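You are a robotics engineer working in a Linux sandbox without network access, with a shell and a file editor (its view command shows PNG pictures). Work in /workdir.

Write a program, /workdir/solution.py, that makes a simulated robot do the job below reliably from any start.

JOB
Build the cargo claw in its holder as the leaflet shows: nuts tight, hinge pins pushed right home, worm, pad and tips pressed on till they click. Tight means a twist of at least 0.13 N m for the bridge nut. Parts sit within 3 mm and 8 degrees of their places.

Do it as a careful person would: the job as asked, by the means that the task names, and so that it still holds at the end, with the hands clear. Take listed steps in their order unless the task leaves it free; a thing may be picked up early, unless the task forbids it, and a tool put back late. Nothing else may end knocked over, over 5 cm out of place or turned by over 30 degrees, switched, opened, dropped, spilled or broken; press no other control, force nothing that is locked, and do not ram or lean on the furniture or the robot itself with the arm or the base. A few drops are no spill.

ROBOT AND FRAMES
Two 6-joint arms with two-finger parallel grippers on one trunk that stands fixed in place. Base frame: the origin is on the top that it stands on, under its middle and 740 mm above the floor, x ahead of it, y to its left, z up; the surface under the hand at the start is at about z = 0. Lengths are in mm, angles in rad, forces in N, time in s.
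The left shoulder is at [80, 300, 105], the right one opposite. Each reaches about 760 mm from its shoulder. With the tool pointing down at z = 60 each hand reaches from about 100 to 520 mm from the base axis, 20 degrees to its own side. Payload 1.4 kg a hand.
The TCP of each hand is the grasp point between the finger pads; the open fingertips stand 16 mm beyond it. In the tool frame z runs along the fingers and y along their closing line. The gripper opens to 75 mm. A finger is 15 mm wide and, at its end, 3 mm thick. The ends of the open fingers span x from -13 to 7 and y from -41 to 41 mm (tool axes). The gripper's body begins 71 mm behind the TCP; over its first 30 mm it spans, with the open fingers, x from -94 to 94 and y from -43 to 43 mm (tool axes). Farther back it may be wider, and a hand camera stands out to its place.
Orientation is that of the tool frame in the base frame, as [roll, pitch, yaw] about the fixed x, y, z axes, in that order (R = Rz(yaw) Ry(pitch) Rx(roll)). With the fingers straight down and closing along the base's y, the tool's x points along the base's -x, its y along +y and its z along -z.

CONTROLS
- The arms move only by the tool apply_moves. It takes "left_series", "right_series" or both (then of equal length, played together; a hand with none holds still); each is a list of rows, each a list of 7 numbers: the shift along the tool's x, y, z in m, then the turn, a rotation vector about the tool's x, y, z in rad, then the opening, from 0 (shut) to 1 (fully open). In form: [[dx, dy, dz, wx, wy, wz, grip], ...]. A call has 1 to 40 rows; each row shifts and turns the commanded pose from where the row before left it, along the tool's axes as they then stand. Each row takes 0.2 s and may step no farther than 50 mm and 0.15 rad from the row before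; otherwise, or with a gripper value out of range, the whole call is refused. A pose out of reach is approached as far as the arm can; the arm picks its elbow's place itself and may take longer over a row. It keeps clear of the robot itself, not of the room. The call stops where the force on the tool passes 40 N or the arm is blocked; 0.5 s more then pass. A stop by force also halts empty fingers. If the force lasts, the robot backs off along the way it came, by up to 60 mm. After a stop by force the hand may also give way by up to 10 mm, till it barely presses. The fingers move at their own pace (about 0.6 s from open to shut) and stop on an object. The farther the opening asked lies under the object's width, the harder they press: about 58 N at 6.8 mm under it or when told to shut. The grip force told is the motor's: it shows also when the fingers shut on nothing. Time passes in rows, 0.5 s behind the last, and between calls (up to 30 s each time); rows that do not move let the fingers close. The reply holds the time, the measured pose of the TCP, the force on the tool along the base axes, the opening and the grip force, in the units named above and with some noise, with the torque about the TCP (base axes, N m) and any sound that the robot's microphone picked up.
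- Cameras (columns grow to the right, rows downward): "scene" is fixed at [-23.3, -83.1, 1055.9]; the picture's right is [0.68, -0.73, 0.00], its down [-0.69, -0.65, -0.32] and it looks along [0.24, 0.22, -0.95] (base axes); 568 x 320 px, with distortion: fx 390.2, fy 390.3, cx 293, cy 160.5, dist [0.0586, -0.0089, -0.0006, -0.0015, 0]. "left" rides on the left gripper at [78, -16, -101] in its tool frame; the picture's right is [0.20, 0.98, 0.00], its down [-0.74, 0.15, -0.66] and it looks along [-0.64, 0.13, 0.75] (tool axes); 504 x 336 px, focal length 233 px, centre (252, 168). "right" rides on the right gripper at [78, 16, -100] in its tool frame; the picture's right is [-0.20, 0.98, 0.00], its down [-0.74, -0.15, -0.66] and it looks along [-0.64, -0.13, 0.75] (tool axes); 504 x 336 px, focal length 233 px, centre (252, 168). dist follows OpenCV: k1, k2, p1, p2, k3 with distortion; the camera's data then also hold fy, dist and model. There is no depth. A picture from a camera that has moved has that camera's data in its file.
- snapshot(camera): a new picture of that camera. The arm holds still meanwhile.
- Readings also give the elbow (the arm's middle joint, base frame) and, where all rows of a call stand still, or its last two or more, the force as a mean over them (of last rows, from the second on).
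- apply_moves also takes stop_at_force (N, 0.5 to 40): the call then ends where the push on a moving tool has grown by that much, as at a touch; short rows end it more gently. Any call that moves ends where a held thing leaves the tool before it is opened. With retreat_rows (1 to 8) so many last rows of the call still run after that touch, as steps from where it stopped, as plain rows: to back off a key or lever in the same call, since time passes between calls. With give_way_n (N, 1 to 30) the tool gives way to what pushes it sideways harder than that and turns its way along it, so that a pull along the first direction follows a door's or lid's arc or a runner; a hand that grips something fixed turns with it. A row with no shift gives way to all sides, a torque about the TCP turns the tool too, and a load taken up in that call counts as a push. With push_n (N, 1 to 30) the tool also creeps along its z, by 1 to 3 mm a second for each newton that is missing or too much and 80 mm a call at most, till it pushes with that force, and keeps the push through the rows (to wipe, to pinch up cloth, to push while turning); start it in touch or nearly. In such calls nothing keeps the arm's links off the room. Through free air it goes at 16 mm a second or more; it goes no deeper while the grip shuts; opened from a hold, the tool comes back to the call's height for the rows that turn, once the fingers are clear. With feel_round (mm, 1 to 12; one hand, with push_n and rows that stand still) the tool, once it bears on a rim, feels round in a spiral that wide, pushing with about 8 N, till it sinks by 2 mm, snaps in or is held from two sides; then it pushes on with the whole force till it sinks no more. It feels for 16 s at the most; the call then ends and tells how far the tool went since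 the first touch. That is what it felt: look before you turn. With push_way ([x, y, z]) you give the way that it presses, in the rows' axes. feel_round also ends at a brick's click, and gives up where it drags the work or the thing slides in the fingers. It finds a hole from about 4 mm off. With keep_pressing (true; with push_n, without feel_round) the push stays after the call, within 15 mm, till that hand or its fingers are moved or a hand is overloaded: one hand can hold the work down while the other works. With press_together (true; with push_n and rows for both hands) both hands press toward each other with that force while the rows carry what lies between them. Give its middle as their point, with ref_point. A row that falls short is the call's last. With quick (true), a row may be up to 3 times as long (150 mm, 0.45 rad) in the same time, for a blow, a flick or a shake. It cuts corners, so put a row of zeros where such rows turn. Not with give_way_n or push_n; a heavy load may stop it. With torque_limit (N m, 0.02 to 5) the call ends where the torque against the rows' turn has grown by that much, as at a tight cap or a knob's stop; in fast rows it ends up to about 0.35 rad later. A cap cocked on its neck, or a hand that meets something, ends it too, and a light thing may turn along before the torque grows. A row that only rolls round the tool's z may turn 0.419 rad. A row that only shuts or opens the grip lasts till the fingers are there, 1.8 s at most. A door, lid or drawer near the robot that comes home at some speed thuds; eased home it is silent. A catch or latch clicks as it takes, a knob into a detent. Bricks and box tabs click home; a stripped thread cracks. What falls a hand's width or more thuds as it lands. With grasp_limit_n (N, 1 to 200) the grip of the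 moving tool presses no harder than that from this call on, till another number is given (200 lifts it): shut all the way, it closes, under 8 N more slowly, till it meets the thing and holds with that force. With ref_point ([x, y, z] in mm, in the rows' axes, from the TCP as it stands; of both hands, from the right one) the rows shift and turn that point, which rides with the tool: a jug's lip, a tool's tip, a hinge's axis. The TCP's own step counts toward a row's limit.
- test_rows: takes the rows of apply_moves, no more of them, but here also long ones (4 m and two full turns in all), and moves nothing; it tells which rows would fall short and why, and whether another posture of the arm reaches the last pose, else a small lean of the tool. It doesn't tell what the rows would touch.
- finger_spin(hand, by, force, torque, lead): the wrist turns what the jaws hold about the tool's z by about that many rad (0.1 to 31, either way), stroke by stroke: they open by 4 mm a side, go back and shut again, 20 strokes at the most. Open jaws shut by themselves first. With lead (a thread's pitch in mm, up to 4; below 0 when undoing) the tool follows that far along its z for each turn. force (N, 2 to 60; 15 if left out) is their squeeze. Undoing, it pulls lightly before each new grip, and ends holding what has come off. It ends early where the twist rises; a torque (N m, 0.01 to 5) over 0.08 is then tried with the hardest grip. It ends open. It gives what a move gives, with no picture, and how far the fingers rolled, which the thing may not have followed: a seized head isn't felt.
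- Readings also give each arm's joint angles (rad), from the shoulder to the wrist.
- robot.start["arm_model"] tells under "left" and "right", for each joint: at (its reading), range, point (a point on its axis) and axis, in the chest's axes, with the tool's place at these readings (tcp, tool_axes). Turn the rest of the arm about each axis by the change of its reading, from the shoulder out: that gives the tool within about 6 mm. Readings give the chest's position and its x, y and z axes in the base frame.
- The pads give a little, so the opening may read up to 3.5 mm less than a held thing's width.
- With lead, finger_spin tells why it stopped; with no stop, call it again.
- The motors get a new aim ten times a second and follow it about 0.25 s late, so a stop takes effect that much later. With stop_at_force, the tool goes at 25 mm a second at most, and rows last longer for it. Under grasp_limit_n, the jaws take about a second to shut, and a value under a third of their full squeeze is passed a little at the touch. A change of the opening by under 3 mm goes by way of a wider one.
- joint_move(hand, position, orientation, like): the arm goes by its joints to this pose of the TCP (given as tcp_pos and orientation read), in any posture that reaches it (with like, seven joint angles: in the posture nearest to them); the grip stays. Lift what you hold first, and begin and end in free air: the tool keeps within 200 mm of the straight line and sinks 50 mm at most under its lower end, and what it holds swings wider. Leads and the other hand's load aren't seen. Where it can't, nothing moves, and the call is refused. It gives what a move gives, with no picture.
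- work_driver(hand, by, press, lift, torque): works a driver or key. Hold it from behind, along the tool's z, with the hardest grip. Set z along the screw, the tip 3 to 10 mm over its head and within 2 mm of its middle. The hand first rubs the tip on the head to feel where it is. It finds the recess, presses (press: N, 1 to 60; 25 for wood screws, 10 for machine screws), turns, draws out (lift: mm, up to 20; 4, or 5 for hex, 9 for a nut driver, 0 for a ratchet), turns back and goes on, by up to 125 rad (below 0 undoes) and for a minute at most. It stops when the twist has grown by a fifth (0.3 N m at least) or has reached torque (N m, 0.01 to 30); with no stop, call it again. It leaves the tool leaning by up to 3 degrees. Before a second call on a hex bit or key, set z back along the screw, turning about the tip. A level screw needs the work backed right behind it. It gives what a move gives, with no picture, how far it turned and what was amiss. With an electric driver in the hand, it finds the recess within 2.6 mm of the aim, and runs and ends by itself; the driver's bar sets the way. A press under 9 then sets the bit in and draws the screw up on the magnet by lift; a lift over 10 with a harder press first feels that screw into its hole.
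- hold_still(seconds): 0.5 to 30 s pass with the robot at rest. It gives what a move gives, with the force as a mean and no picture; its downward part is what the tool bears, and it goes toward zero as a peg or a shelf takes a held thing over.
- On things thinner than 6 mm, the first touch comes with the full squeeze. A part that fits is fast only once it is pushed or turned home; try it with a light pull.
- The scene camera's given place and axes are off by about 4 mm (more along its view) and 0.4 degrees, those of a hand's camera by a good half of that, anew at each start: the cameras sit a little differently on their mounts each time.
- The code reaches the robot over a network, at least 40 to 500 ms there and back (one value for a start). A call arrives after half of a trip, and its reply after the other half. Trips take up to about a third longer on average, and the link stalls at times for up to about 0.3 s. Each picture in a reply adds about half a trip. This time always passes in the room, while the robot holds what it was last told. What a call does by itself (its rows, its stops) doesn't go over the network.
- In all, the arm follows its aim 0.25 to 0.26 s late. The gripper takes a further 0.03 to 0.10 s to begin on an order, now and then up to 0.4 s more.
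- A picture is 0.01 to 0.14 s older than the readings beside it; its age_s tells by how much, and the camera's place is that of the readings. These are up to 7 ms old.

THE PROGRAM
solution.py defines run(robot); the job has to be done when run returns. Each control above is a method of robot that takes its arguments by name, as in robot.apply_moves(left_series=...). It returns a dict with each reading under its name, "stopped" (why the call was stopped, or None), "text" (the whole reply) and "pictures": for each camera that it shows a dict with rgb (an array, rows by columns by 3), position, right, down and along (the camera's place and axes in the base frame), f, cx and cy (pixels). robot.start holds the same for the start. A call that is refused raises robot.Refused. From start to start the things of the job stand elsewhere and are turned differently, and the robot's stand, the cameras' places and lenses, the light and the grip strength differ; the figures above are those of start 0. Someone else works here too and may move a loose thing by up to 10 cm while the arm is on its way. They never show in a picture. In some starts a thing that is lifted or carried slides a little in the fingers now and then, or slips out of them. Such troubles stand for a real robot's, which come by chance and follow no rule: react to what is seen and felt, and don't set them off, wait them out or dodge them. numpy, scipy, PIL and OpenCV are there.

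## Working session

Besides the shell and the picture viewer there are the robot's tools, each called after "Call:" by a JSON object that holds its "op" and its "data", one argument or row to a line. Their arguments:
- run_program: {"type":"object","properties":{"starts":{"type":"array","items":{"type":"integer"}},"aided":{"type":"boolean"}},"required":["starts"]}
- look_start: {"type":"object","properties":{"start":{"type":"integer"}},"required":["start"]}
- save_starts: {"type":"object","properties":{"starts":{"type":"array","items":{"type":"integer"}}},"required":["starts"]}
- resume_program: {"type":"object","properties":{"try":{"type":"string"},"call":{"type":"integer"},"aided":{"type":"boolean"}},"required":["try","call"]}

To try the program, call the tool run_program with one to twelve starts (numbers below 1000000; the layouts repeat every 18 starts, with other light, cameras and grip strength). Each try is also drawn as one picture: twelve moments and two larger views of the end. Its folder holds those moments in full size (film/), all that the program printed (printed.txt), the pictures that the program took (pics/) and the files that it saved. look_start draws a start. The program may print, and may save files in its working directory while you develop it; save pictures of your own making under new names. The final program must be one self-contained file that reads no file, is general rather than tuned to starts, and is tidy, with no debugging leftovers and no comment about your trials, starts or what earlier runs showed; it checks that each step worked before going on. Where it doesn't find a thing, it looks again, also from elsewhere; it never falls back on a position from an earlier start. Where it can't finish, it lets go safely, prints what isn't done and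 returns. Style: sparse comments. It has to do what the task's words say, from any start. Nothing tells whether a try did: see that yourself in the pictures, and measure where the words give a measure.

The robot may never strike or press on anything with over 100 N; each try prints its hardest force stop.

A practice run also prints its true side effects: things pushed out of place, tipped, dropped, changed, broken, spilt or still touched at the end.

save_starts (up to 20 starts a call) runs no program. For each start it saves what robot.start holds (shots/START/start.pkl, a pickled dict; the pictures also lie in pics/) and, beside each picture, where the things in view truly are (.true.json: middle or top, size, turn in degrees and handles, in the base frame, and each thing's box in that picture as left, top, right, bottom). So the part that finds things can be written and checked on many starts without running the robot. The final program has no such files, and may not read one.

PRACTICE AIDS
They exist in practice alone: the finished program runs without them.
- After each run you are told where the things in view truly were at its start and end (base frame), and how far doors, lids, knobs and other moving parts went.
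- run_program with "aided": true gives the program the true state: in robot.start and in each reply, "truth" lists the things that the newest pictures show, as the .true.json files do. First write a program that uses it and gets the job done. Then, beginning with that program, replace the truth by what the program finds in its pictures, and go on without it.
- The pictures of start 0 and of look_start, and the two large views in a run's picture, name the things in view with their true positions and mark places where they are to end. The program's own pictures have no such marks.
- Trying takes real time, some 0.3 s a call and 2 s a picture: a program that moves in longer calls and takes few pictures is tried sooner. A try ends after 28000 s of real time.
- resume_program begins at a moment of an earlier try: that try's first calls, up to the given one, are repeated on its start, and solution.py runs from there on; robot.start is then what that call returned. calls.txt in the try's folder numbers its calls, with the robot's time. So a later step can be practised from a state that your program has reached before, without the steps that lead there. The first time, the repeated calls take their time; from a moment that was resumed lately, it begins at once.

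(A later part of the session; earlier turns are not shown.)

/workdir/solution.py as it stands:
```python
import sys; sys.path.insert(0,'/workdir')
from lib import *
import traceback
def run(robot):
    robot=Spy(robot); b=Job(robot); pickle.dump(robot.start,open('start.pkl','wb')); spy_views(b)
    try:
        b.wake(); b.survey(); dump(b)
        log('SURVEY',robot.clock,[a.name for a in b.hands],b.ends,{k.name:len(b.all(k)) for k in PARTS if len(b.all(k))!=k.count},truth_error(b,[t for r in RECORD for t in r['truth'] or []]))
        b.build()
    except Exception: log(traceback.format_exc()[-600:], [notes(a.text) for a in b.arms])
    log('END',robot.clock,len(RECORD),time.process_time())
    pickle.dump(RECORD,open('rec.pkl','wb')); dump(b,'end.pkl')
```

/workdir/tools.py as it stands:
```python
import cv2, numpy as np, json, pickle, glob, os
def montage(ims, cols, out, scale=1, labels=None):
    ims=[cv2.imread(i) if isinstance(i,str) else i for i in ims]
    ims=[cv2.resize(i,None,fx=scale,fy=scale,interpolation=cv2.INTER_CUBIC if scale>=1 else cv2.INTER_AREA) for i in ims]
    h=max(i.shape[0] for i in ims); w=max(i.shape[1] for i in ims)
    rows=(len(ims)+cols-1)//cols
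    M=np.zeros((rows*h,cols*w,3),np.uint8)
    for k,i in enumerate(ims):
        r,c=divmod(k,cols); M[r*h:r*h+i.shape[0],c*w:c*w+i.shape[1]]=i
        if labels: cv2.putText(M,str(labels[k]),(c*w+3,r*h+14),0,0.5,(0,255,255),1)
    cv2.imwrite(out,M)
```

View /workdir/v/a.png

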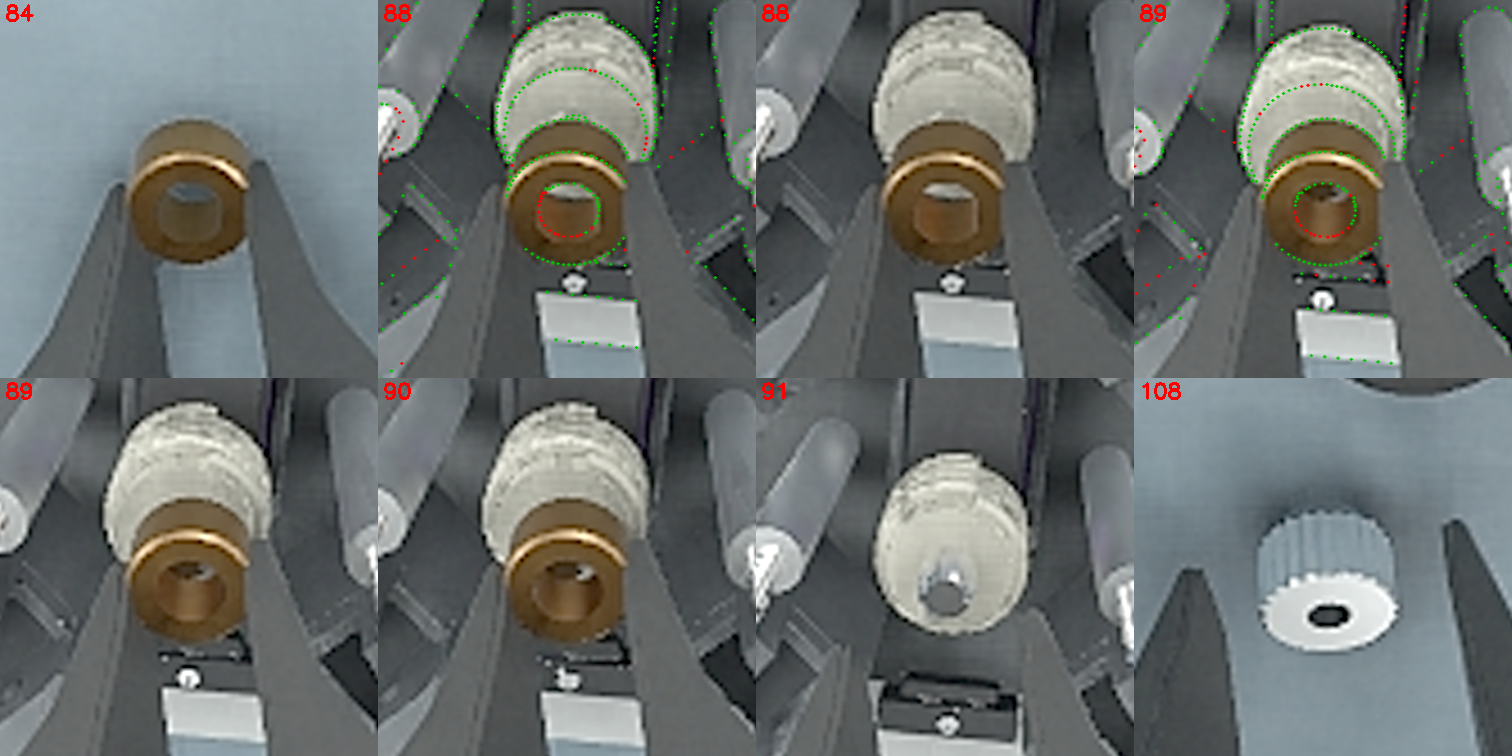

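```bash
cd /workdir && ls && wc -l src/*.py lib.py solution.py
```

```text
__pycache__
ba0.py
cal2.pkl
cal3.pkl
calib1.py
calib2.py
calib3.py
calib3b.py
calib4.py
calib5.py
core.py
crop1.py
d1.py
d2.py
d6.py
dev.py
fake.py
findh.py
finger.pkl
fv.pkl
geo.py
h0.pkl
h1.pkl
h2.pkl
holders.pkl
jaw.pkl
kin.py
layouts.pkl
lg
lib.py
mf.py
mh.py
mj.py
mklay.py
mklay0.py
mp.py
parts.pkl
pics
runs
shots
solution.py
src
start0
t1.py
t2.py
t3.py
t4.py
t5.py
t6.py
tools.py
tri.py
truth.py
v
v.py
   113 src/a_math.py
   171 src/b_solid.py
   193 src/c_fit.py
   320 src/d_arm.py
   132 src/e_parts.py
   247 src/f_world.py
    76 src/g_space.py
   159 src/h_bench.py
   129 src/i_plan.py
   191 src/j_hand.py
    81 src/k_job.py
   137 lib.py
    12 solution.py
  1961 total
```

```bash
cd /workdir && cat src/a_math.py src/b_solid.py src/c_fit.py
```

```text
import itertools
import re
from collections import namedtuple
from functools import cached_property

import cv2
import numpy as np
from numpy.linalg import inv, norm
from scipy.sparse.csgraph import dijkstra
from scipy.spatial import ConvexHull
from scipy.spatial.transform import Rotation

cv2.setNumThreads(1)
rad = np.radians
UP = np.array([0.0, 0.0, 1.0])


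# ---------------------------------------------------------------- frames

def skew(v):
    return np.array([[0, -v[2], v[1]], [v[2], 0, -v[0]], [-v[1], v[0], 0]], float)


def rot(v):
    t = norm(v)
    if t < 1e-12:
        return np.eye(3)
    K = skew(np.asarray(v) / t)
    return np.eye(3) + np.sin(t) * K + (1 - np.cos(t)) * K @ K


def rotvec(R):
    w = np.array([R[2, 1] - R[1, 2], R[0, 2] - R[2, 0], R[1, 0] - R[0, 1]]) / 2
    s, c = norm(w), (R[0, 0] + R[1, 1] + R[2, 2] - 1) / 2
    if c < -0.95:
        return Rotation.from_matrix(R).as_rotvec()
    return w if s < 1e-9 else w * np.arctan2(s, c) / s


def frame(R, p=(0, 0, 0)):
    T = np.zeros(np.broadcast_shapes(np.shape(R)[:-2], np.shape(p)[:-1]) + (4, 4))
    T[..., :3, :3], T[..., :3, 3], T[..., 3, 3] = R, p, 1
    return T


def shift(x=0, y=0, z=0):
    return frame(np.eye(3), (x, y, z))


def spin(axis, a):
    """Rotations about a coordinate axis, for one angle or many."""
    R, i, j = np.zeros(np.shape(a) + (3, 3)), (axis + 1) % 3, (axis + 2) % 3
    R[..., axis, axis] = 1
    R[..., i, i] = R[..., j, j] = np.cos(a)
    R[..., j, i], R[..., i, j] = np.sin(a), -np.sin(a)
    return R


def turn_x(deg):
    return frame(spin(0, rad(deg)))


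def turn_y(deg):
    return frame(spin(1, rad(deg)))


def turn_z(deg):
    return frame(spin(2, rad(deg)))


def moved(T, d):
    return frame(T[..., :3, :3], T[..., :3, 3] + d)


def apply(T, X):
    X = np.asarray(X, float)
    return X @ np.swapaxes(T[..., :3, :3], -1, -2) + (T[..., :3, 3] if X.ndim == 1 else T[..., None, :3, 3])


def twist(x):
    return frame(rot(x[3:]), x[:3])


def untwist(T):
    return np.concatenate([T[:3, 3], rotvec(T[:3, :3])])


def adjoint(T):
    A = np.zeros((6, 6))
    A[:3, :3] = A[3:, 3:] = T[:3, :3]
    A[:3, 3:] = skew(T[:3, 3]) @ T[:3, :3]
    return A


def spread(mm, deg):
    """Covariance of a pose from its spreads along and about its own axes."""
    return np.diag(np.r_[np.ones(3) * mm, rad(np.ones(3) * deg)] ** 2)


def yaw_of(T):
    return np.degrees(np.arctan2(T[1, 0], T[0, 0]))


def wrap(deg, period=360):
    return (deg + period / 2) % period - period / 2


def unit(v):
    return np.asarray(v, float) / max(norm(v), 1e-12)


def angle(a, b):
    return np.degrees(np.arccos(np.clip(unit(a) @ unit(b), -1, 1)))
# ---------------------------------------------------------------- shapes made of convex solids

# Mean and spread of each tint in log brightness, red over blue and green over both, with the table as reference.
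TINTS = {
    "table": ((4.92, -0.24, 0.024), (0.17, 0.035, 0.015)), "dark": ((4.05, -0.12, 0), (0.33, 0.08, 0.04)),
    "light": ((5.15, -0.04, 0.01), (0.25, 0.06, 0.02)), "blue": ((4.5, -0.95, -0.02), (0.4, 0.28, 0.07)),
    "purple": ((4.25, -0.43, -0.33), (0.3, 0.12, 0.13)), "red": ((4.4, 0.8, -0.35), (0.25, 0.25, 0.08)),
    "orange": ((4.55, 1.2, 0.12), (0.4, 0.35, 0.1)), "brass": ((4.65, 0.55, 0.07), (0.35, 0.13, 0.05)),
    "wood": ((4.75, 0.3, 0.06), (0.2, 0.08, 0.025)), "other": ((4.6, 0.3, 0.3), (0.6, 0.9, 0.5)),
}
# Typical colour of each material, whether its brightness can be relied on, and the tints that it may show.
MATERIALS = {
    "table": ((118, 138, 153), 1, "table"), "plate": ((165, 163, 163), 0, "light"), "grey": ((72, 73, 76), 1, "dark"),
    "black": ((42, 42, 43), 1, "dark"), "hole": ((22, 22, 24), 1, "dark blue brass"), "jaw": ((48, 48, 48), 1, "dark"),
    "steel": ((170, 172, 175), 0, "light table"), "post": ((95, 98, 103), 0, "dark light"),
    "brass": ((130, 100, 50), 0, "brass wood"), "red": ((140, 38, 32), 1, "red"),
    "orange": ((170, 82, 14), 1, "orange"), "blue": ((45, 85, 160), 1, "blue"),
    "purple": ((75, 35, 115), 1, "purple"), "cream": ((160, 155, 140), 0, "light"),
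    "white": ((160, 159, 153), 0, "light"), "wood": ((140, 112, 75), 0, "wood brass"),
    "bright": ((215, 215, 215), 1, "light"), "mirror": ((130, 145, 158), 0, "table light dark"),
}
MATERIAL = {name: k for k, name in enumerate(MATERIALS)}
CHANNELS = np.array([[1 / 3, 1 / 3, 1 / 3], [0.6, 0, -0.6], [-0.35, 0.7, -0.35]], np.float32)
COLOUR = np.array([colour for colour, _, _ in MATERIALS.values()]) @ CHANNELS.T
STEADY = np.array([steady for _, steady, _ in MATERIALS.values()], bool)


def tint_set(names):
    return np.array([tint in names.split() for tint in TINTS])


SHOWS = np.array([tint_set(names) for _, _, names in MATERIALS.values()])


def loft(*layers):
    """Vertices of a convex solid from (outline, height) layers."""
    return np.vstack([np.c_[outline, np.full(len(outline), z)] for outline, z in layers])


def circle(r, x=0, y=0, n=24):
    a = np.arange(n) * 2 * np.pi / n
    return np.c_[x + 1.003 * r * np.cos(a), y + 1.003 * r * np.sin(a)]


def rect(x0, x1, y0, y1, r=0):
    if not r:
        return np.array([[x0, y0], [x1, y0], [x1, y1], [x0, y1]], float)
    corners = ((x1 - r, y1 - r), (x0 + r, y1 - r), (x0 + r, y0 + r), (x1 - r, y0 + r))
    return np.array([[x + r * np.cos(a), y + r * np.sin(a)] for k, (x, y) in enumerate(corners)
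                     for a in rad(90 * k + np.linspace(0, 90, 5))])


def box(x0, x1, y0, y1, z0, z1, r=0):
    return loft((rect(x0, x1, y0, y1, r), z0), (rect(x0, x1, y0, y1, r), z1))


def rod(r, z0, z1, x=0, y=0):
    return loft((circle(r, x, y), z0), (circle(r, x, y), z1))


def slab(outline, y0, y1):
    """An outline in the x-z plane, drawn out along y."""
    return loft((np.array(outline, float), y0), (np.array(outline, float), y1))[:, [0, 2, 1]]


def placed(T, solids):
    return [(apply(T, V), material) for V, material in solids]


class Shape:
    """A union of convex solids, with the edges that a camera can see of it."""

    def __init__(self, solids):
        self.solids = solids
        self.V = np.vstack([V for V, _ in solids])
        self.material = np.array([MATERIAL[m] for _, m in solids])
        planes, ends, normals, owner, first = [], [], [], [], 0
        for k, (V, _) in enumerate(solids):
            hull = ConvexHull(V)
            eq = hull.equations
            planes.append(eq[np.unique(eq.round(4) + 0.0, axis=0, return_index=True)[1]])
            for a, b in zip(*np.nonzero(hull.neighbors > np.arange(len(eq))[:, None])):
                pair = eq[[a, hull.neighbors[a, b]], :3]
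                if pair[0] @ pair[1] < 0.99999:
                    ends.append(np.delete(hull.simplices[a], b) + first)
                    normals.append(pair)
                    owner.append(k)
            first += len(V)
        self.ends, self.normals, self.owner = np.array(ends), np.array(normals), np.array(owner)
        self.sharp = (self.normals[:, 0] * self.normals[:, 1]).sum(1) < 0.88
        self.count = np.array([len(p) for p in planes])
        self.first = np.cumsum(self.count) - self.count
        self.planes = np.vstack(planes)
        self.low = np.array([V.min(0) for V, _ in solids])
        self.high = np.array([V.max(0) for V, _ in solids])
        self.middle = (self.low + self.high) / 2
        self.radius = norm(self.high - self.low, axis=1) / 2

    def _faces_of(self, body):
        n = self.count[body]
        starts = np.cumsum(n) - n
        return np.arange(n.sum()) + np.repeat(self.first[body] - starts, n), n, starts

    def cast(self, T, rays):
        """Depth, solid and normal of the first hits of camera rays; T places the shape in the camera."""
        eye, D = -T[:3, :3].T @ T[:3, 3], rays @ T[:3, :3]
        C = self.middle - eye
        reach = np.sqrt(np.maximum((C * C).sum(1) - self.radius ** 2, 0))
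        reach[reach == 0] = -np.inf
        ray, body = np.nonzero((D / norm(D, axis=1)[:, None]) @ C.T > reach)
        depth, solid, normal = np.full(len(D), np.inf), np.zeros(len(D), int), np.zeros((len(D), 3))
        if not len(ray):
            return depth, solid, normal
        face, n, starts = self._faces_of(body)
        slope = np.einsum("ij,ij->i", self.planes[face, :3], np.repeat(D[ray], n, axis=0)) + 1e-12
        t = -(self.planes[:, :3] @ eye + self.planes[:, 3])[face] / slope
        enter = np.where(slope < 0, t, -np.inf)
        near = np.maximum.reduceat(enter, starts)
        far = np.minimum.reduceat(np.where(slope > 0, t, np.inf), starts)
        entry = np.maximum.reduceat(np.where(enter == np.repeat(near, n), face, 0), starts)
        hit = np.flatnonzero((near < far) & (near > 5))
        hit = hit[np.argsort(-near[hit])]
        depth[ray[hit]], solid[ray[hit]] = near[hit], body[hit]
        normal[ray[hit]] = self.planes[entry[hit], :3] @ T[:3, :3].T
        return depth, solid, normal

    def distance(self, X, limit=20.0):
        """Least signed distance of points from the shape (never overestimated), up to limit."""
        X = X[((X > self.low.min(0) - limit) & (X < self.high.max(0) + limit)).all(1)]
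        outside = np.maximum(np.maximum(self.low - X[:, None], X[:, None] - self.high), 0)
        outside = np.sqrt((outside * outside).sum(2))
        point, body = np.nonzero(outside < limit)
        if not len(point):
            return limit
        face, n, starts = self._faces_of(body)
        d = np.einsum("ij,ij->i", self.planes[face, :3], np.repeat(X[point], n, axis=0)) + self.planes[face, 3]
        d = np.maximum.reduceat(d, starts)
        return min(limit, np.where(d > 0, np.maximum(d, outside[point, body]), d).min())

    def edge_points(self, T, focal, step):
        """Edge numbers and fractions of points about step pixels apart on edges that face the camera."""
        eye = -T[:3, :3].T @ T[:3, 3]
        A, B = self.V[self.ends[:, 0]], self.V[self.ends[:, 1]]
        front = np.einsum("ekj,ej->ek", self.normals, eye - A) > 0
        edge = np.flatnonzero((front[:, 0] != front[:, 1]) | (front[:, 0] & self.sharp))
        view = (A[edge] + B[edge]) / 2 - eye
        length = focal * norm(np.cross(B[edge] - A[edge], view), axis=1) / (view * view).sum(1)
        n = np.floor(np.minimum(length / step, 200) + edge * 0.618 % 1).astype(int)
        k = np.arange(n.sum()) - np.repeat(np.cumsum(n) - n, n)
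        return np.repeat(edge, n), (k + 0.5) / np.repeat(n, n)


def lathe(*layers, x=0, y=0):
    """A convex body of revolution from (radius, height) pairs."""
    return loft(*[(circle(r, x, y), z) for r, z in layers])


def square(half):
    return rect(-half, half, -half, half)


def surface(solids, step):
    """Points about step apart on the surfaces of solids."""
    points = [V for V, _ in solids]
    for V, _ in solids:
        for a, b, c in V[ConvexHull(V).simplices]:
            n = int(1.5 * max(norm(a - b), norm(b - c), norm(c - a)) / step) + 1
            i, j = np.triu_indices(n + 1)
            points.append(a + np.outer(i / n, b - a) + np.outer(1 - j / n, c - a))
    X = np.vstack(points)
    return X[np.unique(np.round(X / step), axis=0, return_index=True)[1]]
# ---------------------------------------------------------------- fitting shapes to pictures

class Picture:
    """One picture of a hand camera, with its colour gradients."""

    def __init__(self, data):
        self.rgb = np.asarray(data["rgb"], np.uint8)
        self.f = float(data["f"])
        self.centre = np.array([data["cx"], data["cy"]], float) - 0.5
        self.size = np.array(self.rgb.shape[1::-1])
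        self.smooth = cv2.GaussianBlur(self.rgb.astype(np.float32) @ CHANNELS.T, (0, 0), 0.6)
        gain = (110 / (cv2.blur(self.smooth[..., 0], (9, 9)) + 30))[..., None] ** 0.6 / 32
        self.gx = cv2.Scharr(self.smooth, -1, 1, 0) * gain
        self.gy = cv2.Scharr(self.smooth, -1, 0, 1) * gain
        self.floor = max(1.2, 1.6 * float(np.median(norm(self.gx[::3, ::3], axis=2))))

    def project(self, X):
        return self.f * X[..., :2] / np.maximum(X[..., 2:], 1e-3) + self.centre

    def rays(self, uv):
        return np.concatenate([(uv - self.centre) / self.f, np.ones(np.shape(uv)[:-1] + (1,))], -1)

    def inside(self, uv, margin=3):
        return ((uv > margin) & (uv < self.size - 1 - margin)).all(-1)

    @cached_property
    def direction_maps(self):
        """Evidence of an edge across each of eight directions."""
        xx, xy, yy = (np.einsum("ijk,ijk->ij", *pair) for pair in itertools.combinations_with_replacement((self.gx, self.gy), 2))
        turns = np.arange(8, dtype=np.float32) * np.float32(np.pi / 4)
        across = [np.sqrt(abs(xx + yy + (xx - yy) * np.cos(a) + 2 * xy * np.sin(a)) / 2) for a in turns]
        excess = [np.maximum(across[k] - across[k - 4] - 0.5 * self.floor, 0) for k in range(8)]
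        return [cv2.GaussianBlur(s / (s + 5), (0, 0), 1.0) for s in excess]

    @cached_property
    def tints(self):
        """The tint number of each pixel. The table is the bluest of the large light areas."""
        rgb = cv2.GaussianBlur(self.rgb.astype(np.float32), (0, 0), 0.7)
        sample = rgb[::4, ::4][rgb[::4, ::4, 1] > min(75, rgb[::4, ::4, 1].mean())] + 1
        warmth = np.log(sample[:, 0] / sample[:, 2])
        mode = np.percentile(warmth, 8, method="nearest")
        for _ in range(3):
            near = abs(warmth - mode) < 0.05
            mode = warmth[near].mean()
        rgb *= np.float32(MATERIALS["table"][0] / np.median(sample[near], axis=0))
        r, g, b = cv2.split(np.log(rgb + 12))
        traits = (r + g + b) / 3, r - b, g - (r + b) / 2
        return np.argmin([np.log(1 + sum(((t - m) / s) ** 2 for t, m, s in zip(traits, mean, sd)) / 5)
                          + float(np.log(sd).sum()) / 4 for mean, sd in TINTS.values()], axis=0)

    def window(self, X, most=900):
        """An even grid of pixels over some points and their surroundings."""
        uv = self.project(X)
        rim = 4 + 0.1 * np.ptp(uv, axis=0).max()
        low, high = (np.clip(end, 0, self.size).astype(int) for end in (uv.min(0) - rim, uv.max(0) + rim + 1))
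        step = int(np.sqrt(np.prod(high - low) / most)) + 1
        return np.moveaxis(np.mgrid[low[0]:high[0]:step, low[1]:high[1]:step], 0, -1)


def grown(mask, by):
    """A mask widened by so many pixels, or narrowed if by is below zero."""
    change = cv2.dilate if by > 0 else cv2.erode
    return change(mask.astype(np.uint8), np.ones((2 * abs(by) + 1,) * 2, np.uint8)) > 0


def first_hits(items, rays):
    """Depth, item number, solid, material and normal of what camera rays meet among (shape, pose) items."""
    n = len(rays)
    depth, item, solid = np.full(n, np.inf), np.full(n, -1), np.zeros(n, int)
    material, normal = np.zeros(n, int), np.zeros((n, 3))
    for k, (shape, T) in enumerate(items):
        d, s, nrm = shape.cast(T, rays)
        m = d < depth
        depth[m], item[m], solid[m], material[m], normal[m] = d[m], k, s[m], shape.material[s[m]], nrm[m]
    return depth, item, solid, material, normal


class Outline:
    """The visible edge points of a shape at a pose, and the edges that the picture has near them."""

    def __init__(self, pic, shape, T, others=(), step=2.5):
        self.pic = pic
        edge, t = shape.edge_points(T, pic.f, step)
        A, B = shape.V[shape.ends[edge, 0]], shape.V[shape.ends[edge, 1]]
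        X = A + (B - A) * t[:, None]
        P = apply(T, X)
        uv = pic.project(P)
        d = pic.project(apply(T, X + (B - A) * 0.01)) - uv
        n = np.c_[-d[:, 1], d[:, 0]] / (norm(d, axis=1)[:, None] + 1e-12)
        keep = np.flatnonzero(pic.inside(uv) & (P[:, 2] > 20))
        edge, t, X, P, uv, n = (a[keep] for a in (edge, t, X, P, uv, n))
        hits = first_hits([(shape, T), *others], pic.rays(np.vstack([uv - 0.5 * n, uv + 0.5 * n])))
        depth, item, solid, material, normal = (a.reshape(2, len(uv), *a.shape[1:]) for a in hits)
        z = P[:, 2]
        own = (item == 0) & (solid == shape.owner[edge]) & (depth < z * 1.04)
        hidden = ((depth < z * 0.985) & ~own).any(0)
        depth = np.minimum(depth, 1e4)
        crease = (normal[0] * normal[1]).sum(1) < 0.85
        differs = material[0] != material[1]
        seen = own.any(0) & ~hidden & (differs | crease | (abs(depth[0] - depth[1]) > 0.05 * z))
        self.edge, self.t, self.X, self.uv, self.n = (a[seen] for a in (edge, t, X, uv, n))
        material = material[:, seen]
        self.rim = (item[0] != item[1])[seen]
        self.weight = np.where(differs[seen], 1.0, 0.6)
        self.change = COLOUR[material[1]] - COLOUR[material[0]]
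        sure = np.where(STEADY[material].all(0), 25, 75)
        self.change[abs(self.change[:, 0]) < sure, 0] = 0
        self.change[norm(self.change, axis=1) < 18] = 0

    def __len__(self):
        return len(self.X)

    def best_shifts(self, reach, count=1):
        """Whole-pixel shifts that lay the outline best on the picture's edges, with their scores."""
        maps, total = self.pic.direction_maps, np.zeros((2 * reach + 1,) * 2, np.float32)
        maps = [cv2.copyMakeBorder(m, *[reach] * 4, cv2.BORDER_CONSTANT, value=0.1) for m in maps]
        way = np.round(np.arctan2(self.n[:, 1], self.n[:, 0]) * 8 / np.pi).astype(int) % 8
        for (u, v), k, w in zip(np.round(self.uv).astype(int), way, self.weight):
            total += np.float32(w) * maps[k][v:v + 2 * reach + 1, u:u + 2 * reach + 1]
        peaks = np.argwhere(total >= cv2.dilate(total, np.ones((7, 7), np.uint8)))
        peaks = peaks[np.argsort(-total[peaks[:, 0], peaks[:, 1]])[:count]]
        return [(np.array([u, v]) - reach, total[v, u] / self.weight.sum()) for v, u in peaks]

    def search(self, reach):
        """Finds the edge candidates along each normal."""
        pic, s = self.pic, np.arange(-reach, reach + 0.1, 0.5)
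        at = (self.uv[:, None] + self.n[:, None] * s[None, :, None]).astype(np.float32)
        gx, gy = (cv2.remap(g, at, None, cv2.INTER_CUBIC, borderMode=cv2.BORDER_CONSTANT) for g in (pic.gx, pic.gy))
        nx, ny = self.n[:, :1, None], self.n[:, 1:, None]
        g = gx * nx + gy * ny
        size, stray = norm(g, axis=2), norm(gy * nx - gx * ny, axis=2)
        e = self.change / (norm(self.change, axis=1)[:, None] + 1e-9)
        g[self.change[:, 0] == 0, :, 0] *= 0.25
        agree = np.einsum("ijk,ik->ij", g, e) / (norm(g, axis=2) + 1e-9)
        gate = np.where(self.change.any(1)[:, None], np.clip((agree + 0.3) / 0.7, 0.03, 1), 1)
        left, mid, right = size[:, :-2], size[:, 1:-1], size[:, 2:]
        strength = np.maximum(mid - 0.8 * stray[:, 1:-1] - 0.7 * pic.floor, 0)
        strength = strength / (strength + 4) * gate[:, 1:-1] * ((mid >= left) & (mid > right))
        offset = s[1:-1] + 0.25 * (left - right) / np.minimum(left - 2 * mid + right, -1e-6)
        top = np.argsort(-strength, axis=1)[:, :4]
        self.strength = np.take_along_axis(strength, top, 1)
        self.offset = np.clip(np.take_along_axis(offset, top, 1), -reach, reach)

    def match(self, T, sigma):
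        """Residuals, their weights and their derivatives by a twist of the shape."""
        P = apply(T, self.X)
        gap = self.offset - ((self.pic.project(P) - self.uv) * self.n).sum(1)[:, None]
        like = self.strength * np.exp(-0.5 * (gap / sigma) ** 2)
        share = like / (like.sum(1)[:, None] + 0.12)
        w = share.sum(1)
        residual = (share * gap).sum(1) / (w + 1e-9)
        g = np.c_[self.n, -(self.n * P[:, :2]).sum(1) / P[:, 2]] * (self.pic.f / P[:, 2:]) @ T[:3, :3]
        return residual, w * self.weight, np.c_[g, np.cross(self.X, g)]


class Fit:
    """A shape's pose in the camera, refined from a prior (T0, cov) by the picture's edges."""

    def __init__(self, pic, shape, T0, cov, others=(), start=None, rounds=(3.0, 1.5), step=2.5, noise=0.8):
        prior = inv(cov)
        self.T = T0 if start is None else start
        self.score, self.count, self.info, self.surprise = 0.0, 0, np.zeros((6, 6)), 0.0
        for wide in rounds:
            line = self.line = Outline(pic, shape, self.T, others, step)
            if len(line) < 6:
                self.score = 0.0
                return
            line.search(2 * wide + 1)
            for sigma in np.geomspace(wide, max(0.7, wide / 2.5), 6):
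                r, w, J = line.match(self.T, sigma)
                self.info = J.T @ (J * w[:, None]) / noise ** 2
                pull = J.T @ (w * r) / noise ** 2 - prior @ untwist(inv(T0) @ self.T)
                self.T = self.T @ twist(np.linalg.solve(self.info + prior, pull))
            self.residual, self.w, _ = line.match(self.T, 0.7)
            self.score, self.count = self.w.sum() / line.weight.sum(), len(line)
        off = untwist(inv(T0) @ self.T)
        self.surprise = float(np.sqrt(off @ prior @ off))
        self.cov = inv(self.info + prior)


def search_fit(pic, shape, T0, cov, others=(), reach=20, tries=2, step=2.5):
    """Like Fit, but first slides the outline over the picture by up to reach pixels."""
    line = Outline(pic, shape, T0, others, 1.6 * step)
    if len(line) < 6:
        return Fit(pic, shape, T0, cov, others, step=step)
    line.search(2)
    J = line.match(T0, 1)[2]
    gain = np.linalg.solve(J.T @ J + inv(cov), J.T @ line.n)
    fits, shifts = [], line.best_shifts(int(reach), tries)
    for d, score in shifts:
        if score > 0.8 * shifts[0][1]:
            fits.append(Fit(pic, shape, T0, cov, others, T0 @ twist(gain @ d), (4.0, 2.5, 1.3), step))
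    return max(fits, key=lambda f: f.score - 0.01 * f.surprise)
```

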